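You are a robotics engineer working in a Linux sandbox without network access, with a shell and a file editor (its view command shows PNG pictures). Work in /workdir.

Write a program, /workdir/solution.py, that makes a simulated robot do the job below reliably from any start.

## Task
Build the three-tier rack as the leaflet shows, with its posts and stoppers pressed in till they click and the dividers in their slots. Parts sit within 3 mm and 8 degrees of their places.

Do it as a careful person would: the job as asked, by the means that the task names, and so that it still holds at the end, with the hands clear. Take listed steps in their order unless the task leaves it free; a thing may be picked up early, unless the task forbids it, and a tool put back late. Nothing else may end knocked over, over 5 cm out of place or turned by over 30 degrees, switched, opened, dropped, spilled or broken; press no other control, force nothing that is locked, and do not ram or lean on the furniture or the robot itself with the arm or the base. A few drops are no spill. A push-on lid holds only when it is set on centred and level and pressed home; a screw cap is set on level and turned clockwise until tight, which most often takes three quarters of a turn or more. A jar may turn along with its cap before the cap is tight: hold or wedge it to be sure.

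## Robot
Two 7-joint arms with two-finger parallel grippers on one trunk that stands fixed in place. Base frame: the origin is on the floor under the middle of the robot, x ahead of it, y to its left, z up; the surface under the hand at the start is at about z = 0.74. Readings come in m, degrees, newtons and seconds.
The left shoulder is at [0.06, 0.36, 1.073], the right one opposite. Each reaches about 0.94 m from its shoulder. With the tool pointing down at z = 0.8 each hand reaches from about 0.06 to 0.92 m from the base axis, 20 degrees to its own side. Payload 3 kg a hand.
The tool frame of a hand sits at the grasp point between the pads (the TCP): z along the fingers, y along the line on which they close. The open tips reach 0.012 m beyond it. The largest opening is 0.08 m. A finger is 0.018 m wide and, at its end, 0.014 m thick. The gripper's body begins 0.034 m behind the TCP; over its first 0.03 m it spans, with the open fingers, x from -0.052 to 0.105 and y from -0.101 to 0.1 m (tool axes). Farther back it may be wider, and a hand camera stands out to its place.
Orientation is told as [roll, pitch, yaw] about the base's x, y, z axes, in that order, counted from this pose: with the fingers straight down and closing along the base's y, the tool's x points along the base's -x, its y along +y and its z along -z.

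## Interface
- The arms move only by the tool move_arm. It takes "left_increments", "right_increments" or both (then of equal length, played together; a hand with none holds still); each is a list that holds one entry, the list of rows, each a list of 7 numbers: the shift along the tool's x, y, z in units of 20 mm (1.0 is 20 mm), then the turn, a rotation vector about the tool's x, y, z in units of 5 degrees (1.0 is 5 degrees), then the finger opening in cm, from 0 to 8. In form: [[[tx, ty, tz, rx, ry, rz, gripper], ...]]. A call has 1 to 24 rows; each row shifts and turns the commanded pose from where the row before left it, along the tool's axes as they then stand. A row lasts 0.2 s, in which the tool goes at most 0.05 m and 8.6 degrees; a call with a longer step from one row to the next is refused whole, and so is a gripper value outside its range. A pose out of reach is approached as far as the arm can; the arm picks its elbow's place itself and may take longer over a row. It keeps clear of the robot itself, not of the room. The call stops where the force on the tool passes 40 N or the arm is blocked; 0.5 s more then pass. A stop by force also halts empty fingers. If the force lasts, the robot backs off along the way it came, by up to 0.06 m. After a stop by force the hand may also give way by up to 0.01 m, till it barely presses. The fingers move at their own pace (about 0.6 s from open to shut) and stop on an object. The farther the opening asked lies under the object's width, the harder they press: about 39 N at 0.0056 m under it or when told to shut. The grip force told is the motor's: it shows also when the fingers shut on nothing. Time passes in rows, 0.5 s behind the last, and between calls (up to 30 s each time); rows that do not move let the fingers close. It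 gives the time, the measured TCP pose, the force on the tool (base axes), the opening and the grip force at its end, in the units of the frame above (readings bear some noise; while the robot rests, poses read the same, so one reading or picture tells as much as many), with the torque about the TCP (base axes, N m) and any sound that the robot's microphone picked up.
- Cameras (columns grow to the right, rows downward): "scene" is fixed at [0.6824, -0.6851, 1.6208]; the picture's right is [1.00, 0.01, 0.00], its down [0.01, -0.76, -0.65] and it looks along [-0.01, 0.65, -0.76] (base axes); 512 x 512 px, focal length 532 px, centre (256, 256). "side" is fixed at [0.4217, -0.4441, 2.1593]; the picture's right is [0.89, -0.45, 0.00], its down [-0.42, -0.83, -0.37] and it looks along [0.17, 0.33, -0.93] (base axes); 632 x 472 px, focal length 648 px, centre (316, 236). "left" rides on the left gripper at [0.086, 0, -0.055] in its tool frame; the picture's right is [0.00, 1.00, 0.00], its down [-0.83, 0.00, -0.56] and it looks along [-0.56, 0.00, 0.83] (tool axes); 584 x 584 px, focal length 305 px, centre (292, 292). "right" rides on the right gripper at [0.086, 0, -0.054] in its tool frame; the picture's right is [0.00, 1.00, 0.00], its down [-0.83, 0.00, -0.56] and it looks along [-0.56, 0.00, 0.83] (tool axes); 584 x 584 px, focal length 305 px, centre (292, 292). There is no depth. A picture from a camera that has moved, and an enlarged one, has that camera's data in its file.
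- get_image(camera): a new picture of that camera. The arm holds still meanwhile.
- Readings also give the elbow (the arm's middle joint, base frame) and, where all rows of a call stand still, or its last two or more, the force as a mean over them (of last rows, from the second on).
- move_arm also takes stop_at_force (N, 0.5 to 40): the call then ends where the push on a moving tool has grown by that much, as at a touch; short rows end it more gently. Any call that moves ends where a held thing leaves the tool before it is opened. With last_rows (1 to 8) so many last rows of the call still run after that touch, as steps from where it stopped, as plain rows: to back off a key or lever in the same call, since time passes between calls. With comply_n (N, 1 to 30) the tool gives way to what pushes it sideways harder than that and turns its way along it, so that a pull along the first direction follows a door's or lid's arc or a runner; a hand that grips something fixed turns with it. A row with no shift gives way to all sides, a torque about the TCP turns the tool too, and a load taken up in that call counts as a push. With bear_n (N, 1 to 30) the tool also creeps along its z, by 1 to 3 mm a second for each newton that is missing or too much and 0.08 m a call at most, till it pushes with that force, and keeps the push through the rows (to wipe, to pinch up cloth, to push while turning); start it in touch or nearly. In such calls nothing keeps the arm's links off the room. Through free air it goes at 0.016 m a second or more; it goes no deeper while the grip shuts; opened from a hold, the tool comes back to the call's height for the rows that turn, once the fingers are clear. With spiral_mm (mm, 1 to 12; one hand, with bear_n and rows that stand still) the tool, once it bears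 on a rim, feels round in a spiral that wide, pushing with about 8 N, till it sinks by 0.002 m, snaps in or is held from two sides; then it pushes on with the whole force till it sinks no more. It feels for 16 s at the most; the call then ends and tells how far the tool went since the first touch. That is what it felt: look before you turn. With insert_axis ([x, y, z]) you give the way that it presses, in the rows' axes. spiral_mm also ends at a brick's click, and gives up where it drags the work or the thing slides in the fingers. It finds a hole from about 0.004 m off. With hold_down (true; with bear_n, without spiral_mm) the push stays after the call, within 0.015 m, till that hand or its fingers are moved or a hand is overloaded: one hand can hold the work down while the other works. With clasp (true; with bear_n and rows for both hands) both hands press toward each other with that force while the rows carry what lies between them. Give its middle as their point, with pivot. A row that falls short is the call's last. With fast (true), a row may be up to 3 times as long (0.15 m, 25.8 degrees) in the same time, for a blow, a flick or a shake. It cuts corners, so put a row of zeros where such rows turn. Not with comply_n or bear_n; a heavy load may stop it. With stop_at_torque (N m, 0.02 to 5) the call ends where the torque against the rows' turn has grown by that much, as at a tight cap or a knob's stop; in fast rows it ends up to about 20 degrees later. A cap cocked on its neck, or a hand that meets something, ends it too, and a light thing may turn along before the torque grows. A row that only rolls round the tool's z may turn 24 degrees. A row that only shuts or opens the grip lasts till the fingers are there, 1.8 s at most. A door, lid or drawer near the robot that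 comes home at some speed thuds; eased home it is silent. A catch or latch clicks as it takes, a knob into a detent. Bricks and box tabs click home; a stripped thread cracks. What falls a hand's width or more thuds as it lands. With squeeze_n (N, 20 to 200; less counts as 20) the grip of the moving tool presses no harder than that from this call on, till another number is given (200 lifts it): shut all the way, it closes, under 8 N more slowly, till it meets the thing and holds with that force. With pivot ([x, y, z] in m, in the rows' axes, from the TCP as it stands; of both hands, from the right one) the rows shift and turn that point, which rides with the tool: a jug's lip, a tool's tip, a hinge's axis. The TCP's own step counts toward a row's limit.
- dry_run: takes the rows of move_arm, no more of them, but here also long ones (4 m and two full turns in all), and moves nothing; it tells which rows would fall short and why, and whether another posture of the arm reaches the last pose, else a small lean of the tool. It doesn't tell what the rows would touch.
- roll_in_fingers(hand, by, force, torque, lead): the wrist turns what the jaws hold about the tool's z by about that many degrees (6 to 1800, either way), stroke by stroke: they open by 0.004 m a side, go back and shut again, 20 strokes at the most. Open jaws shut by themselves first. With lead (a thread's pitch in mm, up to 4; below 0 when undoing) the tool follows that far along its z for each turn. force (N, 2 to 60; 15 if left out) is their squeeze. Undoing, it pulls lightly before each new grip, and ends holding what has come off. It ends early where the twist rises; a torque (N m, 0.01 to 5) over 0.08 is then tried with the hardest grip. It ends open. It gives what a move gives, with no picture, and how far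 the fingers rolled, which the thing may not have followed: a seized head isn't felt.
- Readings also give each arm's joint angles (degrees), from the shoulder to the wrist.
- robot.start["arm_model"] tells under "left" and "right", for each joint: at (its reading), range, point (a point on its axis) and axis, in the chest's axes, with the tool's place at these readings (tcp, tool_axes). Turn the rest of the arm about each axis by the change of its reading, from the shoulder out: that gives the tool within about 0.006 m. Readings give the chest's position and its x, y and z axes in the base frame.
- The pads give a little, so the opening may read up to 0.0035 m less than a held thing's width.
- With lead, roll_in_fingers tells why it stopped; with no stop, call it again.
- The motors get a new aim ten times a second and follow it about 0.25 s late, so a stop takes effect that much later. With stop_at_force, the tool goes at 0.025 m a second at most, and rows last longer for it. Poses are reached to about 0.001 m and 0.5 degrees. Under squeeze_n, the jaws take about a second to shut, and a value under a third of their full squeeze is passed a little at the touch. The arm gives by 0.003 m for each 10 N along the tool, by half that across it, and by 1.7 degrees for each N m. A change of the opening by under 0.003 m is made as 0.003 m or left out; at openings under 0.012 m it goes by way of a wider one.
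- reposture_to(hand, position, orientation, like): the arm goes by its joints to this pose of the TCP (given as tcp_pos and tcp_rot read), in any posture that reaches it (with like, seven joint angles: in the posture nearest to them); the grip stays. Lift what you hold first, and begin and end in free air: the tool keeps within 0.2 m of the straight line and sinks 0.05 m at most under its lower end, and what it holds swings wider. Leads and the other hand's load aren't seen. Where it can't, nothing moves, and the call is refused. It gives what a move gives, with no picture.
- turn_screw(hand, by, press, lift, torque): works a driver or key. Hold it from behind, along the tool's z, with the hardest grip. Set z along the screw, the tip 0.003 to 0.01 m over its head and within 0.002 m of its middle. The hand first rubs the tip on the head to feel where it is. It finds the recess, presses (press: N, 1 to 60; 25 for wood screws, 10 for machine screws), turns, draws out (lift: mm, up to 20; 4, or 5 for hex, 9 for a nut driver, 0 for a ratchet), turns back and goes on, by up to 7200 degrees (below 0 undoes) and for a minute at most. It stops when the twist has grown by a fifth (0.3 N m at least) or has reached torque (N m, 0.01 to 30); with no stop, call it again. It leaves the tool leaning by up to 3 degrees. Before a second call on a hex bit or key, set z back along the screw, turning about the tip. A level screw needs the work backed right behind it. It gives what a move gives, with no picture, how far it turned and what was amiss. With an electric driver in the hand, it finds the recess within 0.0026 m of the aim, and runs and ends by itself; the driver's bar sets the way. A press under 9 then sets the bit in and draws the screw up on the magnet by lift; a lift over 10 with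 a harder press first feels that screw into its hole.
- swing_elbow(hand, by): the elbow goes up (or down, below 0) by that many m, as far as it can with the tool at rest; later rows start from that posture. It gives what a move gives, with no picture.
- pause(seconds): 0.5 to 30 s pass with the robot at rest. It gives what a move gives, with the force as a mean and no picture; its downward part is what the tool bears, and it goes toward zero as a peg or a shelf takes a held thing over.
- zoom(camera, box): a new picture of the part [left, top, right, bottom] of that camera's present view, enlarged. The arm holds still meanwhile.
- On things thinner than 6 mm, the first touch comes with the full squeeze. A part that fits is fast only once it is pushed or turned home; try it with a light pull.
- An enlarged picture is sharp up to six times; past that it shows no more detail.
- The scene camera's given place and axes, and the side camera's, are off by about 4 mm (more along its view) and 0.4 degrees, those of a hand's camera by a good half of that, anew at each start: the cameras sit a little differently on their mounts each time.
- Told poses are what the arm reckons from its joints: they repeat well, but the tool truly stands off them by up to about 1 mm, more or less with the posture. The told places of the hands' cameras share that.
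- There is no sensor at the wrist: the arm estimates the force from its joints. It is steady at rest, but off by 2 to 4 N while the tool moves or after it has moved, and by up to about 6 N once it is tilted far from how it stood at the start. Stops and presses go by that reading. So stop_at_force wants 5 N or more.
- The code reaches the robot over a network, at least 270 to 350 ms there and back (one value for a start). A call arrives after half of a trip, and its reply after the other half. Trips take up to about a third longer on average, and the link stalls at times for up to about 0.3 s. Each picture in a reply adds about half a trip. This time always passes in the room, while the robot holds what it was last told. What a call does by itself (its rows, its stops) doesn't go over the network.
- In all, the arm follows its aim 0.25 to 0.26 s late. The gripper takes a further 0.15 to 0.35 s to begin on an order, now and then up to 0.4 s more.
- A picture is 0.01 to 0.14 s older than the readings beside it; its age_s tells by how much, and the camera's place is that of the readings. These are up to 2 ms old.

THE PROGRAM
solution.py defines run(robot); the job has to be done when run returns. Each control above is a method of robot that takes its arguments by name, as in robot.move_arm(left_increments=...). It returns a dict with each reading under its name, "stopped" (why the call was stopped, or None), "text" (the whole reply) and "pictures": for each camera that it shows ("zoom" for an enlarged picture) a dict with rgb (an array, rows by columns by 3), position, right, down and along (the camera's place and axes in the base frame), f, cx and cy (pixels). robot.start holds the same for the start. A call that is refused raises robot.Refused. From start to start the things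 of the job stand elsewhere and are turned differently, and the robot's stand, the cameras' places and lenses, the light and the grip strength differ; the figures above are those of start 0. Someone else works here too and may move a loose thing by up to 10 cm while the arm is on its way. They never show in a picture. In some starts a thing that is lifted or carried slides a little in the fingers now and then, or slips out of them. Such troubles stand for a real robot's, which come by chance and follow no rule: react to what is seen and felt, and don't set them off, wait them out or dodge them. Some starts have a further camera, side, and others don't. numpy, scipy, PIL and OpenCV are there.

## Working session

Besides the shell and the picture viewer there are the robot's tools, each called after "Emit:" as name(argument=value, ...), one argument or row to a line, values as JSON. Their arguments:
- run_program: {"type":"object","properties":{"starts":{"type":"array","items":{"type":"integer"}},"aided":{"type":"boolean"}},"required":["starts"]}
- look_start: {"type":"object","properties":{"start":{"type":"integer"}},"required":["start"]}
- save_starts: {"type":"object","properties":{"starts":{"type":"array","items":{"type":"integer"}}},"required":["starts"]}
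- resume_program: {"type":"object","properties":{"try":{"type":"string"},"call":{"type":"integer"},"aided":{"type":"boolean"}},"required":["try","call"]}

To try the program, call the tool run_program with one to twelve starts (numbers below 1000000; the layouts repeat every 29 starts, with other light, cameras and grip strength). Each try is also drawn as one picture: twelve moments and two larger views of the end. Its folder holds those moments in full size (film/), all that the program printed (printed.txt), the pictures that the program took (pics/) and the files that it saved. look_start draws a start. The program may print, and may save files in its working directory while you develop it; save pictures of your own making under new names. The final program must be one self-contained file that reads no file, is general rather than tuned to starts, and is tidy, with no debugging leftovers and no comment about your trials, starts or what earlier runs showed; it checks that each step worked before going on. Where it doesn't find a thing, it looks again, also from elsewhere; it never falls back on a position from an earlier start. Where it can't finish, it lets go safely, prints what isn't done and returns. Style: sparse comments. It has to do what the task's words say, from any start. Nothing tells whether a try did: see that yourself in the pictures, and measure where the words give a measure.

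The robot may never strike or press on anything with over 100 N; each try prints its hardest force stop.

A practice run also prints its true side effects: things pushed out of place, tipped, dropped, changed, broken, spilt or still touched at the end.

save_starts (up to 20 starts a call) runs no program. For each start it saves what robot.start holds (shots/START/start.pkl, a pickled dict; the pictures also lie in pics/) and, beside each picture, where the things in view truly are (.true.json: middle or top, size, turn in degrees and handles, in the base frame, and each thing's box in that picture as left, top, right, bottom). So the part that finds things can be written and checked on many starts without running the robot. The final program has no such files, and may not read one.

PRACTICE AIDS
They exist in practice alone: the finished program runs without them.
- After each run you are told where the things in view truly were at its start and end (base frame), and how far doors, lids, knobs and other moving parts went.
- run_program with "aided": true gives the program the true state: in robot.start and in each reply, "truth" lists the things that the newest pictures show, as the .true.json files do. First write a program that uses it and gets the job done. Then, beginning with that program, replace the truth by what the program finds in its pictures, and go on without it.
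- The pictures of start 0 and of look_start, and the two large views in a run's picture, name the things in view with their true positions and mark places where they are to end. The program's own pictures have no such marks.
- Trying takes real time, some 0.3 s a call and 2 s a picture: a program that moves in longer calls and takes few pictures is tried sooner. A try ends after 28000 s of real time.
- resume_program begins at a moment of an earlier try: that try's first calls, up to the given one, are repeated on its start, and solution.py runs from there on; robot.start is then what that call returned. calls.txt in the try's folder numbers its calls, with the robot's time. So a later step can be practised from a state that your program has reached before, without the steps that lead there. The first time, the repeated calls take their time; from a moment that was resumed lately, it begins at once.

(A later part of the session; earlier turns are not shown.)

```bash
cd /workdir && wc -l src/* && cat build.sh mode.sh && ls runs | tail -15
```

```text
   163 src/10_geometry.py
    68 src/15_dev.py
   274 src/20_vision.py
   427 src/30_bench.py
   329 src/40_arm.py
   314 src/50_planning.py
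   881 src/60_job.py
  2456 total
#!/bin/sh
# build.sh [final]
cd /workdir
if [ "$1" = final ]; then cat src/*.py | grep -v '  #D$' | sed 's/^\( *\)#F /\1/' > solution.py; else cat src/*.py > solution.py; fi
python3 -c "import ast;ast.parse(open('solution.py').read())" && wc -l solution.py
#!/bin/sh
sed -i '$d' /workdir/src/15_dev.py; echo "DROPS, SEED, RESUME = $1  #D" >> /workdir/src/15_dev.py; /workdir/build.sh
040_start199
040_start200
040_start201
041_start202
041_start203
041_start204
041_start205
041_start206
041_start207
041_start208
041_start209
041_start210
041_start211
041_start222
041_start223
```

```bash
cd /workdir && cat src/60_job*
```

```text
PEGS = [flat(x, y, TRAY_HEIGHT - PEG) for x, y in SOCKETS]
SEATS = {'divider': [flat(x, 0, 0.004, 90) for x in SLOTS], 'post': PEGS, 'stopper': PEGS, 'tray': [flat(0, 0, TIER)]}
STEPS = [('divider', 'lavender'), ('post', 'lavender'), ('tray', 'lavender'), ('post', 'pink'), ('tray', 'pink'),
         ('divider', 'teal'), ('stopper', 'teal')]
DEPTH = {'divider': 0.036, 'post': PEG, 'stopper': PEG, 'tray': 0.012}
WIDTH = {'divider': (0.002, 0.007), 'post': (0.014, 0.021), 'stopper': (0.014, 0.046), 'tray': (0.0012, 0.008)}
VIEWS = [(0, -15), (90, 0), (170, 25)]
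PECKS = MM * np.array([(0, 0), (0, 1), (0, -1), (0, 0), (1.5, 0), (-1.5, 0),
                       (0, 0), (3.5, 0), (-3.5, 0), (0, 2), (0, -2)])


class GiveUp(Exception):
    """The job cannot be finished."""


class Worker:
    """Moves the arms about the bench, and takes, sets down and fits single parts."""

    def __init__(self, robot):
        self.arms = self.left, self.right = Arm(robot, 'left'), Arm(robot, 'right')
        self.left.other, self.right.other = self.right, self.left
        self.bench = Bench()

    def room(self, without=None):
        gone = [part for thing in (without, self.left.held, self.right.held) if thing
                for part in self.bench.stack(thing)]
        return Room(self.bench, [thing for thing in self.bench.things if thing not in gone])

    @staticmethod
    def way(arm, goal, room):
        """The stances up and across to above the goal, and those down to it."""
        level = arm.held is not None and arm.held.kind == 'tray'
        legs = room.route(arm, arm.stance, goal, hand_cloud(arm.opening, arm.held, arm.hold), level)
        parts = [legs[:-1], legs[-1:]] if len(legs) > 1 and legs[-1][0, 2] > goal[2] + 0.04 else [legs]
        return [sweep(part, 0.03 if arm.held else 0.045) for part in parts]

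    @staticmethod
    def fly(arm, way):
        arm.glide(way[0])
        arm.raise_elbow(0.1 if arm.miss(arm.parked) < 0.02 and not arm.held else 0.008)
        for path in way[1:]:
            arm.go(np.vstack([arm.stance, path[1:]]))

    def park(self, arm):
        arm.untangle()
        if arm.miss(arm.parked) > 0.02:
            self.fly(arm, self.way(arm, arm.parked, self.room()))

    def travel(self, arm, goal):
        arm.untangle()
        way = self.way(arm, goal, self.room())
        if arm.gap(np.vstack(way)) < 0.02:
            self.park(arm.other)
        self.fly(arm, way)
        if arm.miss(goal) > 0.01:
            raise Trouble(f'the {arm.side} arm falls short')

    def look(self, arm, point, turn, pitch, distance=0.27):
        room, cloud = self.room(), hand_cloud(0.08)
        stance = arm.aimed(point, -arm.sign * turn, pitch, distance, 22)
        stance[2] = max(stance[2], 0.94)
        for _ in range(100):
            stretch, roll, bend = (value[0] for value in arm.posture(stance)[:3])
            if not 0.38 < stretch < 0.685:
                stance[:2] += 0.005 * np.sign(0.5 - stretch) * unit(stance[:2] - arm.shoulder[:2])
            elif bend < 14 or roll > 100:
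                stance[5] *= 0.9
            elif (room.sunk(room.wide, apply(frames(stance)[0], cloud)) > -LIFT
                  or room.sunk(room.broad, arm.forearm(stance)[0]) > -0.08):
                stance[2] += 0.01
        arm.opening = 0.08
        self.travel(arm, stance)
        return arm.shot()

    def look_round(self, x, y):
        arm = min((arm for arm in self.arms if not arm.held), key=lambda arm: abs(y - arm.shoulder[1]))
        height = max(self.room().top[cell_of(np.array([x, y]))], BOARD)
        return [self.look(arm, (x, y, height), *view) for view in VIEWS]

    def survey(self):
        if RESUME and self.bench.things: return  #D
        bench = self.bench = Bench()
        shots = []
        for x, y in ((0.56, 0.23), (0.66, 0.34), (0.5, 0.14)):
            for arm in self.arms:
                self.travel(arm, np.array([x, arm.sign * y - 0.03, 1.1, 0, 0, 0]))
                shots.append(arm.shot())
            bench.find_trays(shots, 0.15)
            if not bench.missing('tray'):
                break
        else:
            raise Trouble('a tray is not to be seen')
        trays = sorted(bench.things, key=lambda tray: -tray.middle[1])
        for arm, tray in ((self.left, trays[0]), (self.right, trays[2])):
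            shots += [self.look(arm, tray.middle - (0.04, 0, 0), *view) for view in VIEWS]
        shots.append(self.look(self.right, trays[1].middle, 170, 25, 0.33))
        drifts = {shot: spread(0.5, 0.04) for shot in shots}
        fit(shots, bench.scene, [resting(thing) for thing in bench.things], (8, 4, 2), drifts, spread(2.5, 0.25))
        bench.find_standing(shots)
        bench.find_kit()
        if bench.kit is None:
            raise Trouble('the posts and dividers are not to be seen')
        fit(shots, bench.scene, [resting(thing) for thing in bench.things], (4, 2), drifts, spread(2.5, 0.25))
        bench.find_leaflet(shots)
        bench.find_table(shots)
        bench.find_stoppers(shots)
        note_bench(bench)  #D
        self.search(bench.doubts)

    def search(self, spots):
        """Looks round these spots, and then over the whole table, till every part is found."""
        bench, shots, visited = self.bench, [], []
        spots = list(spots) + [apply(bench.kit.pose, (x, y, 0))[:2] for x in (0.06, 0.24) for y in (0.25, -0.25)]
        most = len(spots) + 4
        while spots and len(visited) < most and any(bench.missing(kind) for kind in COUNTS):
            spot = spots.pop(0)
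            if all(np.linalg.norm(np.subtract(spot, other)) > 0.06 for other in visited):
                note('search', np.array(spot), {kind: bench.missing(kind) for kind in COUNTS})  #D
                visited.append(spot)
                shots += self.look_round(*spot)
                dump(f'search{_LOG["pic"]:03d}_{len(visited)}', self, shots[-3:])  #D
                known = list(bench.things)  #D
                bench.find_missing(shots, spot)
                note_picture('search', shots[-3:], [t for t in bench.things if t not in known], bench.scene)  #D
                for t in bench.things: note('   found', t, t.middle, 'lean', round(lean(t.pose))) if t not in known else None  #D
                spots = bench.doubts[:len(visited) % 2] + spots

    def hunt(self, kind):
        """Looks farther afield if a part of this kind is still missing."""
        for xs, ys in (((-0.02, 0.26), (0, 0.45, -0.45)), ((0.04, 0.17), (0.16, -0.16, 0.36, -0.36))):
            if self.bench.missing(kind):
                self.search([apply(self.bench.kit.pose, (x, y, 0))[:2] for y in ys for x in xs])
        if self.bench.missing(kind):
            raise GiveUp(f'a {kind} is not to be found')

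    def review(self):
        """Checks from above that the loose things are where they were, and looks for those that are not."""
        bench = self.bench
        shots = [self.look(self.left if y > 0 else self.right, apply(bench.kit.pose, (0.1, y, 0)), *view, 0.33)
                 for y in (0.25, -0.25, -0.01) for view in VIEWS[:2]]
        note_picture('review', shots[::2], bench.things, bench.scene)  #D
        gone = [thing for thing in bench.loose(*COUNTS) if not bench.confirm(shots, thing)]
        for thing in gone:
            if bench.load(thing):
                self.find_rack()
            else:
                bench.things.remove(thing)
        self.search([thing.middle[:2] for thing in gone])

    def find_rack(self):
        self.bench.find_rack(self.look_round(*self.bench.top_tier().middle[:2]))

    def lose(self, thing):
        for part in self.bench.stack(thing):
            self.bench.things.remove(part)
        self.search([thing.middle[:2]])

    def confirm(self, arm, thing):
        shot = arm.shot()
        there = self.bench.confirm([shot], thing)
        note_picture(f'at_{thing.kind}', [shot], [thing], self.bench.scene)  #D
        if not there:
            if self.bench.load(thing):
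                self.find_rack()
            else:
                self.lose(thing)
            raise Trouble(f'the {thing} is not where it was')

    def choose(self, things, ways, goals, before=None, after=None):
        """The best plan for taking one of these things to one of these goals, if there is any."""
        before, best = before or self.room(), None
        for thing in things:
            later = after or (self.room(thing) if thing.kind == 'tray' else before)
            for arm in self.arms:
                extra = 0.0
                if thing.kind == 'post' and thing.upright:
                    # Posts beside the rack go first. The right arm reaches only the nearest, so they are kept for it.
                    extra = (4 * ramp(self.bench.from_rack(thing), 0.05, 0.08) + (arm is self.right)
                             + 20 * max(arm.sign * (other.middle - thing.middle)[1] for other in things))
                limit = best.cost if best else np.inf
                best = planned(arm, thing, ways, goals, before, later, None, limit, extra) or best
        return best

    def grasp(self, plan):
        arm, thing = plan.arm, plan.thing
        note(f'pick {thing} at', thing.middle, arm.side, f'cost {plan.cost:.2f}', st(plan.pick))  #D
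        above = 0.06 if thing.kind == 'tray' else 0.045
        for _ in range(3):
            arm.opening = 0.05 if thing.upright and thing.kind not in RADIUS else 0.08
            self.travel(arm, self.hover(arm, plan.pick, above))
            self.confirm(arm, thing)
            plan = planned(arm, thing, plan.ways, plan.goals, self.room(), self.room(thing), plan.pick)
            if plan is None:
                raise Trouble(f'the {thing} does not lie as it seemed')
            if arm.miss(self.hover(arm, plan.pick, above)) < 0.015:
                break
        note('   grip', st(plan.pick), f'{plan.opening:.3f} cost {plan.cost:.2f}')  #D
        thing.failed.append(plan.pick)
        arm.opening = plan.opening
        self.travel(arm, raised(arm.stance, -0.003))
        self.travel(arm, raised(plan.pick, above - 0.003))
        arm.settle(raised(plan.pick, above - 0.012))
        if arm.line(plan.pick, 0.005, stop_at_force=10) and arm.miss(plan.pick) > 4 * MM:
            raise Trouble(f'the fingers met something on the way to the {thing}')
        edgewise = thing.kind == 'divider' and not thing.upright
        if edgewise:
            arm.lower(0.003, 6, 0.001)
            arm.ease()
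        arm.grip(0.0)
        narrowest, widest = (0.033, 0.0415) if edgewise else WIDTH[thing.kind]
        if not narrowest < arm.width < widest:
            raise Trouble(f'the fingers missed the {thing}')
        thing.failed.clear()
        arm.origin = thing.pose
        aside = apply(inverse(arm.tool), plan.pick[:3]) * (1, 0, 1)
        if thing.kind in RADIUS and arm.width < 0.024:
            thing.pose = squared(thing, plan.pick[3])
        self.bench.move(thing, arm.tool @ pose(aside) @ inverse(frames(plan.pick)[0]) @ thing.pose)
        arm.take(thing, plan.opening)

    def pick(self, plan):
        self.grasp(plan)
        plan.arm.lift(0.03, 0.008)
        return plan.arm

    def hover(self, arm, pick, height):
        """The stance above a grip at which the fingers can stand open."""
        room = self.room()
        tips = apply(frames(pick)[0], finger_cloud(arm.opening))
        return raised(pick, max(height, room.sunk(room.snug, tips) + 0.005))

    def watch(self, arm, point):
        """Brings the free hand to where its camera sees the other hand's work from the side."""
        helper, room = arm.other, self.room()
        helper.opening = 0.08
        stances = [helper.aimed(point, yaw, slope - 56, distance) for yaw in range(0, 360, 15)
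                   for slope in (20, 30, 40) for distance in (0.26, 0.32, 0.4, 0.5, 0.6)]
        stances = np.vstack([helper.stance, helper.unwound(np.array(stances))])
        cameras = frames(stances) @ helper.mount
        sight = point - cameras[:, :3, 3]
        distance = np.linalg.norm(sight, axis=1)
        costs = (0.5 * helper.strain(stances) + 4 * distance + 4 * (1 - np.abs(unit(sight) @ arm.tool[:3, 1]))
                 + np.minimum(np.abs(stances - helper.stance) @ LIKENESS / 6, 0.5)
                 + 5 * arm.hides(point + 0.012 * np.vstack([np.eye(3), -np.eye(3)]), cameras[:, :3, 3]))
        if self.bench.leaflet and arm.held.colour == 'white':
            # A white part shows badly against the leaflet.
            back = inverse(self.bench.leaflet.pose)
            costs += 0.7 * np.isfinite(LEAFLET.entry(apply(back, point), unit(sight) @ back[:3, :3].T))
        costs[(unit(sight) * cameras[:, :3, 2]).sum(1) < 0.95] = np.inf
        for k in np.argsort(costs)[:np.isfinite(costs).sum()]:
            if (helper.gap(stances[k]) > 0.03 and room.in_sight(cameras[k, :3, 3], point)
                    and room.sunk(room.wide, apply(frames(stances[k])[0], hand_cloud(0.08))) < -LIFT
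                    and room.sunk(room.broad, helper.forearm(stances[k])[0]) < -0.08):
                way = self.way(helper, stances[k], room)
                if helper.gap(np.vstack(way)) > 0.01:
                    note(f'   watch {k} cost {costs[k]:.2f}', st(stances[k]))  #D
                    if k:
                        self.fly(helper, way)
                    return True
        note('   no watch')  #D
        return False

    def inspect(self, arm, tier, point, watched):
        """Measures how the held part lies in the fingers, and where the tier stands."""
        thing, bench = arm.held, self.bench
        shots = [arm.shot()]
        if watched:
            shots.append(arm.other.shot(point, 0.16 if thing.kind in RADIUS else 0.3))
        play = spread((4, 0.2, 4), (0.1, 8, 0.1)) if thing.kind == 'divider' else spread((4, 0.6, 4), (1.5, 8, 1.5))
        former, results = tier.pose, []
        dump(f'insp{_LOG["pic"] + 1:03d}', self, shots)  #D
        for tipped in (0, -22, 22) if thing.kind in RADIUS else (0,):
            thing.pose = arm.tool @ pose(turn=spin([0, tipped * DEG, 0])) @ arm.hold
            for shot in shots:
                shot.drift = np.eye(4)
            groups = [Loose([thing], arm.tool, play), Loose(bench.stack(tier), former, spread((4, 4, 0), (0, 0, 2)))]
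            drifts = {shot: spread(1.5, 0.2) for shot in shots}
            quality = fit(shots, bench.scene, groups, (10, 6, 3, 2, 2), drifts, faint=True)
            note('   inspect', [(str(t), q[0], round(q[1], 2)) for t, q in quality.items()][:2], 'held', twist(inverse(arm.tool) @ thing.pose @ inverse(arm.hold)), 'tier', twist(inverse(former) @ tier.pose), 'drift', *[twist(sh.drift) for sh in shots])  #D
            if not tipped: note_picture(f'insp_{thing.kind}', shots, list(quality), bench.scene, True)  #D
            results.append((quality[thing][1], thing.pose, quality[tier][1], tier.pose))
            bench.move(tier, former)
            if quality[thing][1] > 0.7:
                break
        share, thing.pose, tier_share, frame = max(results, key=lambda result: result[0])
< truncated lines 288-600 >
...ost, shift in sorted(moves, key=lambda move: move[0])[:30]:
            if thing.kind in RADIUS:
                # A round part soon rolls out from under the fingers.
                shift = shift * 0.024 / max(np.linalg.norm(np.cross(shift, thing.pose[:3, 2])), 0.024)
            ways = [(*dragged(arm, thing, shift, room), arm) for arm in self.arms]
            _, press, arm = min(ways, key=lambda way: way[0])
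            if press is not None and cost < 9:
                note('   drag', arm.side, st(press), mm(shift))  #D
                self.drag(arm, thing, press, shift)
                return True
        return False

    def retreats(self, thing, others):
        """The shifts by which the rack can slide away from a part, each with a cost."""
        bench, lane = self.bench, Room(self.bench, others)
        base, gap = bench.tray(TRAYS[0]), bench.from_rack(thing)
        outline = apply(base.pose, CLOUDS['tray']) * (1, 1, 0) + UP * BOARD
        for bearing in (*range(0, 360, 15), 85, 275):
            least = gap
            for length in np.arange(0.01, 0.2, 0.015):
                shift = length * (bench.kit.pose @ flat(0, 0, 0, bearing))[:3, 0]
                later = bench.from_rack(moved(thing, -shift))
                least = min(least, later)
                if not least or later > 0.13 or lane.sunk(lane.tight, outline + shift) > MM:
                    break
                if later > gap + 0.02:
                    crowd = sum(ramp(bench.from_rack(moved(part, -shift)), 0.08, 0.04) for part in others)
                    yield self.effort(pose(shift) @ base.pose) + 12 * length + 100 * (gap - least) + crowd, shift

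    def give_room(self, thing):
        """Slides the rack aside if it is what keeps the hands from a part. It is held low so that it cannot tip."""
        bench, before = self.bench, self.room()
        base, best = bench.tray(TRAYS[0]), None
        rack, limit = bench.stack(base), 14
        others = [part for part in bench.things if part not in rack + [thing]]
        posts = [part for part in bench.load(base) if part.kind == 'post']
        for cost, shift in sorted(self.retreats(thing, others), key=lambda move: move[0]):
            if cost + 1 > limit:
                break
            after = Room(bench, others + [thing] + [moved(part, shift) for part in rack])
            cost += self.toil(thing, after)
            if cost < limit:
                plan = self.choose([base], grips, [(pose(shift) @ base.pose, 0)], before)
                ways = [(0, plan.pick, plan.arm, plan.opening)] if plan else []
                ways += [(*towed(arm, posts, shift, before, after), arm, 0.04) for arm in self.arms if posts]
                for _, grip, arm, opening in sorted(ways, key=lambda way: way[0])[:1]:
                    if grip is not None:
                        best, limit = (arm, grip, opening, shift), cost
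        note('give room', thing, best and (round(limit, 1), best[0].side, round(best[0].strain(best[1])[0], 1), st(best[1]), mm(best[3])))  #D
        if best:
            self.slide(*best)
            self.lose(thing)
        return bool(best)

    def unslot(self, thing):
        """Takes out a divider to make room round a part that fell into its tray."""
        bench, tier = self.bench, self.bench.top_tier()
        holes = [goal for hole in bench.free_holes('divider') for goal in alike('divider', hole)]
        if bench.from_rack(thing) or thing.middle[2] < tier.pose[2, 3] or not holes:
            return False
        for divider in sorted(bench.load(tier), key=lambda part: np.linalg.norm(part.middle - thing.middle)):
            plan = divider.kind == 'divider' and self.choose([divider], grips, holes)
            if plan:
                divider.tray = None
                self.lay(self.pick(plan), holes)
                return True
        return False

    def free_one(self, things, attempt=0):
        remedies = [self.give_room, self.work_free, self.unslot][::-1 if attempt % 3 == 2 else 1]
        return any(remedy(thing) for remedy in remedies for thing in things)

    def fallen(self, kind):
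        """The parts of a kind that lie on their side, or only those that lie in the rack if there are any."""
        things = [thing for thing in self.bench.loose(kind) if not thing.upright and kind != 'tray']
        return [thing for thing in things if not self.bench.from_rack(thing)] or things

    def clear_stoppers(self):
        """Moves the stoppers that lie on an edge or that the rack would box in. Gives those that cannot be moved."""
        stoppers, stuck = sorted(self.bench.loose('stopper'), key=self.bench.margin), []
        sockets = [goal for seat in PEGS for goal in alike('stopper', self.site @ flat(0, 0, 2 * TIER) @ seat)]
        boxed = [part for part in self.fallen('divider') + self.fallen('post') if np.isinf(self.toil(part))]
        for stopper in stoppers:
            later = self.toil(stopper, self.finished(self.site, stoppers))
            needed = (np.isinf(later) or self.bench.margin(stopper) < 7 * MM
                      or self.off_site() and stopper in self.covered(self.site)
                      or any(np.linalg.norm(part.middle - stopper.middle) < 0.1 for part in boxed)
                      or any(stopper in self.covered(tray.pose, (0.09, 0.06)) for tray in self.bench.loose('tray')))
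            if needed or later > 2.5 and not stopper.laid and self.toil(stopper) < later - 1:
                others = [other for other in stoppers if other is not stopper]
                if not self.relay([stopper], sockets, self.finished(self.site, others)) and needed:
                    stuck.append(stopper)
        return stuck

    def off_site(self):
        shift = inverse(self.site) @ self.bench.tray(TRAYS[0]).pose
        return np.linalg.norm(shift[:3, 3]) > 0.008 or abs(wrap(heading(shift[:3, 0]), 180)) > 4

    def move_base(self, goals):
        plan = self.choose([self.bench.tray(TRAYS[0])], grips, goals) if goals else None
        if plan:
            self.lay(self.pick(plan), goals)
        return plan is not None

    def make_way(self, stopper):
        """Sets the base aside if it is what keeps the hands from a stopper."""
        bench = self.bench
        base, goals = bench.tray(TRAYS[0]), []
        if np.isfinite(self.toil(stopper)) or np.isinf(self.toil(stopper, self.room(base))):
            return False
        grid = np.arange(0.1, 0.21, 0.0125), np.arange(-12, 13, 2) / 100, (0, 45, 90, 135)
        places = [(2 + effort / 10, frame) for effort, frame in self.places(self.room(base), *grid)]
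        places += [(0, self.site)] * (not self.covered(self.site))
        others = [thing for thing in bench.things if thing not in bench.stack(base)]
        for cost, frame in places:
            cost += self.toil(stopper, Room(bench, others + [Thing('tray', '', frame)]))
            goals += alike('tray', frame, cost) if np.isfinite(cost) else []
        note('make way', len(places), len(goals))  #D
        return self.move_base(goals)

    def set_base(self):
        self.site = self.choose_site()
        for _ in range(5):
            stuck = self.clear_stoppers()
            if not any(np.isfinite(self.toil(stopper)) or self.make_way(stopper) for stopper in stuck):
                break
        if self.off_site() and not self.covered(self.site):
            self.move_base(alike('tray', self.site))

    def open_seats(self, kind, tier):
        """The poses of the seats that are still empty, the farthest first."""
        seats = [tier.pose @ seat for seat in SEATS[kind]]
        filled = [part.pose[:3, 3] for part in self.bench.load(tier)]
        seats = [seat for seat in seats if all(np.linalg.norm(place - seat[:3, 3]) > 0.01 for place in filled)]
        return sorted(seats, key=lambda seat: -np.linalg.norm(seat[:3, 3] - self.left.shoulder))

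    def fetch(self, kind, tier, goals):
        """Takes up a part in such a way that it can go to one of the goals."""
        things = self.bench.loose(kind)
        if kind == 'tray':
            things = [thing for thing in things if TRAYS.index(thing.colour) == TRAYS.index(tier.colour) + 1]
        if not things:
            raise Trouble(f'a {kind} has gone out of sight')
        fallen = [thing for thing in self.fallen(kind) if kind != 'stopper' or not self.bench.from_rack(thing)]
        plan = self.choose(fallen, seizes, None) if kind == 'divider' else None
        if plan:
            return self.pick(plan)
        # The dividers next to the rack go first, as it will soon stand in their way.
        nearest = [min(things, key=self.bench.from_rack)] * (kind == 'divider')
        for group in (fallen, nearest, things):
            group = [thing for thing in group if thing.upright or kind != 'divider']
            for _ in range(4 * bool(group)):
                plan = self.choose(group, grips, goals)
                loose = [thing for thing in group if kind in RADIUS and not (plan and thing.upright)]
                if plan and (plan.cost < 4.5 or plan.thing.upright) or not loose:
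                    break
                later = self.room(loose[0] if len(loose) == 1 else None)
                if not self.relay(loose, goals, later, plan.cost - 1 if plan else np.inf):
                    break
            else:
                plan = self.choose(group, grips, goals)
            if plan:
                return self.pick(plan)
        if not self.free_one(self.fallen(kind)):
            any(map(self.give_room, [thing for thing in things if thing.upright]))
        raise Trouble(f'no {kind} can be brought to its place')

    def fill(self, kind, colour):
        """Fits one more part of a kind to the tier of this colour."""
        bench = self.bench
        self.hunt('tray')
        if not bench.loose(kind):
            self.hunt(kind)
        base, tier = bench.tray(TRAYS[0]), bench.tray(colour)
        arm = next((arm for arm in self.arms if arm.held), None)
        if not arm or arm.held is base or arm.held.kind != kind:
            if arm:
                self.put_back(arm)
            for thing, seat in itertools.product(bench.loose(kind), self.open_seats(kind, tier)):
                if kind in RADIUS and (np.abs(thing.pose - seat)[:3, 3] < (4 * MM, 4 * MM, PEG)).all():
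                    return self.press_in(thing, tier, seat)
            if not bench.load(base):
                self.set_base()
            if kind == 'post' and len(self.open_seats(kind, tier)) == len(PEGS):
                # What has got beside the rack meanwhile is out of reach once the posts stand.
                self.review()
            self.site, arm = base.pose, None
            if kind != 'stopper':
                self.clear_stoppers()
            for attempt in range(8):
                if self.choose(self.fallen(kind), seizes, None) or not self.free_one(self.fallen(kind), attempt):
                    break
        seats = self.open_seats(kind, tier)
        note('STEP', kind, colour, seats[0][:3, 3])  #D
        order = {'post': 10, 'divider': 2}.get(kind, 0)
        goals = [goal for k, seat in enumerate(seats) for goal in alike(kind, seat, order * k)]
        arm = arm or self.fetch(kind, tier, goals)
        if kind == 'divider' and arm.width > 0.02:
            arm = self.pass_over(arm, goals)
        if kind == 'stopper' and bench.in_front(arm.held.middle):
            self.draw_in(arm)
        return self.place(arm, goals, tier)

    def put_back(self, arm):
        """Sets the held part down where it came from, in its holder, or else on a free spot."""
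        thing = arm.held
        goals = [(arm.origin, 0.0)]
        goals += [goal for hole in self.bench.free_holes(thing.kind) for goal in alike(thing.kind, hole, 2)]
        lowest = thing.middle[2] - apply(thing.pose, CLOUDS[thing.kind])[:, 2].min() - RADIUS.get(thing.kind, 0)
        goals += [(pose(spot + UP * lowest - thing.middle) @ thing.pose, 20) for spot in self.spots(thing, self.room())]
        self.lay(arm, goals)

    def recover(self, afresh):
        """Lifts the hands clear and finds what was dropped. Afresh, it also empties them and checks the table."""
        for arm in self.arms:
            if not arm.held and arm.opening < 0.01:
                arm.release(min(max(arm.clearance, arm.width + 0.012), 0.08))
            room = self.room()
            depth = room.sunk(room.wide, apply(arm.tool, hand_cloud(arm.opening, arm.held, arm.hold))) + LIFT
            if depth > 0:
                arm.follow(paced([arm.stance, raised(arm.stance, min(depth, 0.04))], 0.01))
        for arm in self.arms:
            thing, arm.dropped = arm.dropped, None
            if thing:
                self.lose(thing)
            if arm.held and afresh:
                self.put_back(arm)
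        if afresh and self.bench.kit:
            self.review()

    def persist(self, step, *arguments):
        for attempt in range(9):
            try:
                if attempt:
                    self.recover(attempt % 3 == 0)
                return step(*arguments)
            except (Trouble, ValueError) as trouble:
                reason = trouble
                print(f'Trying again, as {trouble}.')
                note('TROUBLE', trouble, '' if isinstance(trouble, Trouble) else __import__('traceback').format_exc())  #D
                dump(f'trouble{self.left.time:04.0f}', self)  #D
        raise GiveUp(reason)

    def unfinished(self):
        return [(kind, colour) for kind, colour in STEPS
                if self.bench.tray(colour) is None or self.open_seats(kind, self.bench.tray(colour))]

    def build(self):
        self.persist(self.survey)
        for _ in range(40):
            if not self.unfinished():
                return
            dump(f'job{self.left.time:04.0f}', self)  #D
            self.persist(self.fill, *self.unfinished()[0])
        raise GiveUp('the parts do not stay in place')

    def withdraw(self):
        """Sets down whatever is still held, and takes the hands away."""
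        for arm, attempt in itertools.product(self.arms, range(3)):
            try:
                if arm.held and attempt < 2:
                    self.put_back(arm)
                elif arm.held:
                    arm.lower(arm.stance[2] - TABLE, 7, 0.005)
                if arm.opening < 0.01:
                    arm.release(min(arm.width + 0.012, 0.08))
                self.park(arm)
            except Trouble as trouble:
                print(f'While clearing up, {trouble}.')


def run(robot):
    #F job = Job(robot)
    job = resumed(robot) or Job(robot)  #D
    try:
        job.build()
        print('The rack is built.')
    except GiveUp as reason:
        missing = ', '.join(f'a {kind} on the {colour} tray' for kind, colour in job.unfinished())
        print(f'The rack is not finished, as {reason}. Still missing: {missing}.')
        note('GIVEUP', reason)  #D
    job.withdraw()
```

```bash
cd /workdir && sed -n 286,602p src/60_job.py
```

```text
                break
        share, thing.pose, tier_share, frame = max(results, key=lambda result: result[0])
        if tier_share < 0.35:
            self.find_rack()
            raise Trouble(f'the {tier} is not where it was')
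        if share < 0.25:
            raise Trouble(f'the {thing} does not lie in the fingers as expected')
        bench.move_rack(tier, frame)
        arm.take(thing, arm.clearance)

    def aim(self, arm, goals):
        _, stance, goal = setting(arm, arm.hold, arm.clearance, goals, self.room(), arm.stance[3], slack=SLACK)
        if goal is None:
            raise Trouble(f'the {arm.held} cannot be set down as it is held')
        note('   aim', st(stance), round(_, 1))  #D
        return stance, goal

    def lay(self, arm, goals):
        """Sets the held part down on the table."""
        thing = arm.held
        stance, goal = self.aim(arm, goals)
        self.travel(arm, raised(stance, 0.025))
        arm.settle(raised(stance, 0.018))
        arm.line(raised(stance, -0.003), 0.003, stop_at_force=7)
        arm.ease()
        arm.release(arm.clearance)
        self.bench.move(thing, goal)
        thing.laid.append(thing.middle)
        arm.lift(0.035)
        self.travel(arm, raised(stance, 0.05))
        arm.opening = 0.08
        self.travel(arm, raised(stance, 0.06))
        self.confirm(arm, thing)

    def draw_in(self, arm):
        """Carries a part low to behind the holders, from where it would not roll off the table."""
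        room, cloud, best = self.room(), hand_cloud(arm.opening, arm.held, arm.hold), (np.inf, None)
        for x, y, kept in itertools.product((0.13, 0.17), np.arange(-0.34, 0.35, 0.04), (0, 1)):
            stance = np.append(apply(self.bench.kit.pose, (x, y, 0))[:2], arm.stance[2:] * (1, 1, 1, kept))
            stance[2] += max(room.sunk(room.wide, carried(stance, cloud)[0]) + LIFT, 0)
            cost = arm.strain(stance, 0.1)[0] + 10 * np.linalg.norm((stance - arm.stance)[:3])
            if (cost < best[0] and room.clears(arm, stance).all()
                    and np.vstack(self.way(arm, stance, room))[:, 2].max() < BOARD + 0.11):
                best = cost, stance
        note('   draw in', round(float(best[0]), 1), best[1] is not None and st(best[1]))  #D
        if best[1] is not None:
            self.travel(arm, best[1])

    def drag(self, arm, thing, press, shift):
        """Slides a part along under the shut fingers."""
        arm.opening = 0.0
        self.travel(arm, raised(press, 0.03))
        arm.settle(raised(press, 0.012))
        arm.line(raised(press, -0.012), 0.002, stop_at_force=7)
        start = raised(arm.stance, -2.5 * MM)
        arm.follow(np.vstack([arm.stance, paced([start, start + np.pad(shift, (0, 3))], 0.005)]), stop_at_force=20)
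        self.bench.move(thing, pose((arm.stance - start)[:3] * (1, 1, 0)) @ thing.pose)
        arm.lift(0.04)
        self.lose(thing)

    def slide(self, arm, grip, opening, shift):
        """Slides the rack over the board."""
        base = self.bench.tray(TRAYS[0])
        arm.opening = opening
        self.travel(arm, backed(grip, 0.06))
        arm.settle(backed(grip, 0.04))
        if not arm.line(grip, 0.005, stop_at_force=10) or arm.miss(grip) < 4 * MM:
            arm.grip(0.0)
            start = arm.stance
            if arm.width > WIDTH['tray'][0]:
                arm.line(start + np.pad(shift, (0, 3)), 0.004, stop_at_force=15)
            arm.release(opening)
            self.bench.move(base, pose((arm.stance - start)[:3] * (1, 1, 0)) @ base.pose)
        arm.line(backed(arm.stance, 0.06), 0.01)
        self.find_rack()

    def pass_over(self, giver, goals):
        """The other hand takes a divider by its faces from the hand that holds it by its edges."""
        taker, thing = giver.other, giver.held
        meeting = handover(giver, goals, self.room())
        if meeting is None:
            raise Trouble('the divider cannot be passed to the other hand')
        mine, its, hold = meeting
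        self.park(taker)
        self.travel(giver, mine)
        taker.opening = 0.05
        self.fly(taker, self.way(taker, backed(its, 0.16), self.room()))
        taker.settle(backed(its, 0.05))
        thing.pose = giver.tool @ inverse(frames(mine)[0]) @ frames(its)[0] @ hold
        shots = [taker.shot(), giver.shot()]
        group = Loose([thing], giver.tool, spread((4, 1, 3), (3, 6, 2)))
        before = thing.pose  #D
        share = fit(shots, self.bench.scene, [group], (8, 4, 2), {shot: spread(1, 0.2) for shot in shots})[thing][1]
        note('   pass', round(share, 2), twist(inverse(before) @ thing.pose))  #D
        note_picture('pass', shots, [thing], self.bench.scene)  #D
        giver.take(thing, 0.056)
        its = stance_of(thing.pose @ inverse(hold), its[3])
        taker.opening = 0.02
        try:
            taker.settle(backed(its, 0.03))
            if share < 0.3 or taker.line(its, 0.005, stop_at_force=10) and taker.miss(its) > 4 * MM:
                raise Trouble('the other hand does not get to the divider')
            giver.held = None
            taker.grip(0.0)
            if WIDTH['divider'][0] < taker.width < WIDTH['divider'][1]:
                taker.take(thing, 0.02)
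                taker.origin = giver.origin
                giver.release(0.056)
            else:
                taker.release(0.02)
                giver.held = thing
                raise Trouble('the other hand missed the divider')
        finally:
            free = giver if taker.held or taker.dropped else taker
            free.line(backed(free.stance, 0.16))
            self.park(free)
        return taker

    def place(self, arm, goals, tier):
        """Fits the held part to its seat on a tier of the rack."""
        thing = arm.held
        first, goal = self.aim(arm, goals)
        seat, depth = inverse(tier.pose) @ goal, DEPTH[thing.kind]

        def stance(height, offset=(0, 0)):
            return stance_of(tier.pose @ seat @ pose((*offset, height)) @ inverse(arm.hold), first[3])

        def height():
            return thing.pose[2, 3] - (tier.pose @ seat)[2, 3]

        self.travel(arm, stance(depth + LIFT))
        point = goal[:3, 3] + UP * (depth + LIFT)
        watched = self.watch(arm, point)
        for offset in PECKS:
            for _ in range(0 if offset.any() else 3):
                if arm.miss(stance(depth + LIFT)) > 5 * MM:
                    arm.settle(stance(depth + LIFT))
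                self.inspect(arm, tier, point, watched)
                if self.room().crowding(stance(0), 2 * RADIUS.get(thing.kind, 0))[0] > 2 * SLACK:
                    raise Trouble(f'the {thing} has turned in the fingers')
                if arm.miss(stance(depth + LIFT)) < 5 * MM:
                    break
            arm.settle(stance(depth + 0.005, offset))
            arm.line(stance(-0.005, offset), 0.0025, stop_at_force=7)
            note(f'   down to {height() * 1000:.1f} mm, aside', mm(thing.pose[:2, 3] - (tier.pose @ seat)[:2, 3]))  #D
            if arm.clicked or height() < (PEG / 2 if thing.kind in RADIUS else 3.5 * MM):
                break
            arm.lift(depth + 0.007 - height(), 0.008)
        else:
            raise Trouble(f'the {thing} does not go into its place')
        if thing.kind in RADIUS:
            arm.press()
            note(f'   pressed to {height() * 1000:.1f} mm, clicked', arm.clicked)  #D
            if not arm.clicked:
                raise Trouble(f'the {thing} does not click')
        self.leave(arm, tier, tier.pose @ seat)
        if thing.kind not in RADIUS:
            shots = [arm.shot()] + ([arm.other.shot(point, 0.3)] if watched else [])
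            if not self.seated(shots, thing) and not self.seated(self.look_round(*thing.middle[:2]), thing):
                self.lose(thing)
                raise Trouble(f'the {thing} does not sit in its place')

    @staticmethod
    def leave(arm, tier, seat):
        thing = arm.held
        arm.ease()
        arm.release(arm.clearance)
        thing.pose, thing.tray = seat, tier
        arm.lift(0.045, 0.012)

    def press_in(self, thing, tier, seat):
        """Presses home a part that has fallen into its socket, where it may have clicked already."""
        plan = self.choose([thing], grips, None)
        if plan is None:
            raise Trouble(f'the {thing} in the socket is out of reach')
        self.grasp(plan)
        plan.arm.press()
        note(f'   pressed in to {(thing.pose[2, 3] - seat[2, 3]) * 1000:.1f} mm, clicked', plan.arm.clicked)  #D
        if not plan.arm.clicked and thing.pose[2, 3] - seat[2, 3] > 3.5 * MM:
            raise Trouble(f'the {thing} does not click')
        self.leave(plan.arm, tier, seat)

    def seated(self, shots, thing):
        """Whether the pictures show a part on its seat."""
        tier, seat, middle = thing.tray, thing.pose, thing.middle
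        groups = [Loose([thing], seat, spread(3, 3)), Loose([tier], tier.pose, spread(0, 0))]
        drifts = {shot: spread(3, 0.3) for shot in shots}
        seen, share = fit(shots, self.bench.scene, groups, (9, 5, 3, 2), drifts, faint=True)[thing]
        note('   seated', thing, seen, round(share, 2), twist(inverse(seat) @ thing.pose))  #D
        note_picture(f'done_{thing.kind}', shots, [thing, tier], self.bench.scene, True)  #D
        shift, turn = np.linalg.norm(thing.middle - middle), Rotation.from_matrix(thing.pose[:3, :3] @ seat[:3, :3].T)
        thing.pose = seat
        return seen > 10 and share > 0.4 and shift < 2.6 * MM and turn.magnitude() < 2.7 * DEG


class Job(Worker):
    """Decides what goes where and when."""

    site = None

    def effort(self, frame):
        """How hard the sockets of a base standing here are to reach, infinite unless all are over the board."""
        sockets = apply(frame, [seat[:3, 3] for seat in PEGS])[:, :2]
        if lean(frame) > 2 or frame[2, 3] > BOARD + 4 * MM or any(self.bench.ground(x, y) != BOARD for x, y in sockets):
            return np.inf
        reach = np.min([np.linalg.norm(sockets - arm.shoulder[:2], axis=1) for arm in self.arms], axis=0)
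        return ((np.maximum(reach - 0.76, 0) / 0.08) ** 2).sum()

    def covered(self, frame, size=(0.135, 0.105)):
        return [stopper for stopper in self.bench.loose('stopper')
                if (np.abs(apply(inverse(frame), stopper.middle)[:2]) < size).all()]

    def toil(self, stopper, room=None):
        """How hard a stopper is to take."""
        plan = self.choose([stopper], seizes, None, room)
        return plan.cost if plan else np.inf

    def places(self, room, xs, ys, yaws):
        """Those of these places on the board where the base has room, each with its effort."""
        for x, y, yaw in itertools.product(xs, ys, yaws):
            frame = self.bench.kit.pose @ flat(x, y, 0, yaw)
            outline = apply(frame, CLOUDS['tray']) * (1, 1, 0) + UP * BOARD
            if room.sunk(room.snug, outline) < MM and np.isfinite(self.effort(frame)):
                yield self.effort(frame) + (room.sunk(room.wide, outline) > 0.02), frame

    def choose_site(self):
        """Where the rack is within reach and clear of the stoppers that cannot be taken yet."""
        bench = self.bench
        base, stoppers = bench.tray(TRAYS[0]), bench.loose('stopper')
        room = Room(bench, [thing for thing in bench.things if thing not in bench.stack(base) + stoppers])
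        stuck = {stopper: 2 if np.isfinite(self.toil(stopper, self.room(base))) else 8
                 for stopper in stoppers if np.isinf(self.toil(stopper))}
        sites = [(effort + 1.5 + 0.7 * len(self.covered(frame)), frame)
                 for effort, frame in self.places(room, (0.1125, 0.125, 0.14, 0.16), np.arange(-8, 9, 2) / 100, [90])]
        best = np.inf, base.pose
        for cost, frame in sorted(sites + [(self.effort(base.pose), base.pose)], key=lambda site: site[0]):
            if cost < best[0]:
                cost += 3 * abs(apply(inverse(bench.kit.pose), frame[:3, 3])[1])
                cost += sum(worth for stopper, worth in stuck.items()
                            if np.isinf(self.toil(stopper, self.finished(frame, [stopper]))))
                best = min(best, (cost, frame), key=lambda site: site[0])
        note('site', round(self.effort(base.pose), 2), list(stuck.values()), round(best[0], 2), best[1][:2, 3])  #D
        return best[1]

    def finished(self, site, parts):
        """The room as it will be when only these parts are left to fit."""
        top = site @ flat(0, 0, 2 * TIER)
        rack = [Thing('tray', '', top)] + [Thing('divider', '', top @ seat) for seat in SEATS['divider']]
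        return Room(self.bench, rack + parts)

    def spots(self, thing, later):
        """The roomiest level places where a small part may lie from now on."""
        top, kit = np.maximum(self.room(thing).top, later.top), self.bench.kit.pose
        size = 0.02 if thing.kind == 'stopper' else 0.04
        even = (cv2.dilate(top, disc(size + 0.008)) - top < MM) & (top - cv2.erode(top, disc(0.7 * size)) < MM)
        even &= (top < np.minimum(self.bench.heights([]), HOLDER) + MM) & (cv2.erode(self.bench.bare, disc(0.014)) > 0)
        grid = np.array(list(itertools.product(np.arange(-0.06, 0.23, 0.005), np.arange(-0.35, 0.355, 0.005), [0])))
        holes = POST_HOLES + STOPPER_HOLES + [(x + cm / 100, y) for x, y in DIVIDER_HOLES for cm in range(-6, 7)]
        solid = np.linalg.norm(grid[:, None, :2] - np.array(holes), axis=2).min(1) > 0.021
        spots = apply(kit, grid[solid])
        spots[:, 2] = top[cell_of(spots)]
        spots = spots[even[cell_of(spots)]]
        around = sum(cv2.blur(top, (size, size)) for size in (41, 161))[cell_of(spots)] - 1.5 * spots[:, 2]
        behind, before = [], []
        for spot in spots[np.argsort(around + 0.1 * spots[:, 0])]:
            chosen = before if self.bench.in_front(spot) else behind
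            if all(np.linalg.norm(spot - other) > 0.06 for other in chosen):
                chosen.append(spot)
        return [spot + UP * (RADIUS.get(thing.kind, 0) + MM) for spot in behind[:8] + before[:10]]

    def relay(self, things, sockets, later, below=np.inf):
        """Lays one of these round parts where it goes better to one of the sockets, if that can be done."""
        kind, goals, easiest = things[0].kind, [], self.choose(things, seizes, None)
        if easiest is None:
            return False
        manners, slant = [(0, 90, 0), (4 * MM, 90, 3)], lean(easiest.thing.pose)
        if slant > 140:
            # A stopper that stands on its head is only tipped so far that it falls on its side.
            manners.append((4 * MM, 112, 5))
        elif kind == 'stopper' and slant > 60:
            manners += [(1.5 * MM, tipped, 1) for tipped in (73, 81, 100, 110) if abs(tipped - slant) < 8]
        for spot, bearing in itertools.product(self.spots(easiest.thing, later), range(-20, 340, 30)):
            ghost = lying(kind, spot, bearing)
            onward = self.choose([ghost], grips, sockets, later, later)
            cost = min(onward.cost, 7) if onward else 8 + self.toil(ghost, later)
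            if cost < below:
                tried = sum(np.linalg.norm(spot - place) < 0.03 for place in easiest.thing.laid)
                cost = 2 * (cost + tried) + 5 * abs(spot[1] - easiest.thing.middle[1]) + 3 * self.bench.in_front(spot)
                goals += [(lying(kind, spot + rise * UP, bearing, tipped).pose, cost + extra)
                          for rise, tipped, extra in manners]
        plan = goals and (self.choose([easiest.thing], seizes, goals) or self.choose(things, seizes, goals))
        note('relay', kind, len(goals), sorted(round(float(c) / 2, 1) for _, c in goals[::len(manners)])[:8], plan and round(plan.cost, 1))  #D
        if plan:
            self.lay(self.pick(plan), goals)
        return bool(plan)

    def work_free(self, thing):
        """Drags a part that no grip fits one stroke toward where there is more room, if that can be done."""
        room, shell = self.room(thing), CLOUDS[thing.kind]
        core = apply(thing.pose, shell - np.clip(shell - shell.mean(0), -0.003, 0.003))
        around = cv2.blur(room.top, (101, 101)) + cv2.blur(room.wide, (15, 15))
        inside = cv2.erode(self.bench.bare, disc(0.04))
        moves = []
        for bearing in range(0, 360, 15):
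            shifts = np.arange(31)[:, None] * 0.005 * flat(0, 0, 0, bearing)[:3, 0]
            under = room.top[cell_of(core + shifts[:, None])]
            caught = (under > core[:, 2] + 2 * MM).sum(1)
            for k in (4, 6, 9, 14, 22, 30):
                ghost = moved(thing, shifts[k])
                if caught[:k + 1].max() == caught[0] and inside[cell_of(ghost.middle)]:
                    gain = around[cell_of(thing.middle)] - around[cell_of(ghost.middle)]
                    toil = self.toil(ghost, room) + 3 * (np.ptp(under[k]) > 3 * MM)
                    moves.append((min(toil, 10) + k / 30 - 60 * gain, shifts[k]))
        note('work free', thing, len(moves), [(round(float(c), 1), mm(s)[:2]) for c, s in sorted(moves, key=lambda m: m[0])[:8]])  #D
        for cost, shift in sorted(moves, key=lambda move: move[0])[:30]:
            if thing.kind in RADIUS:
                # A round part soon rolls out from under the fingers.
```

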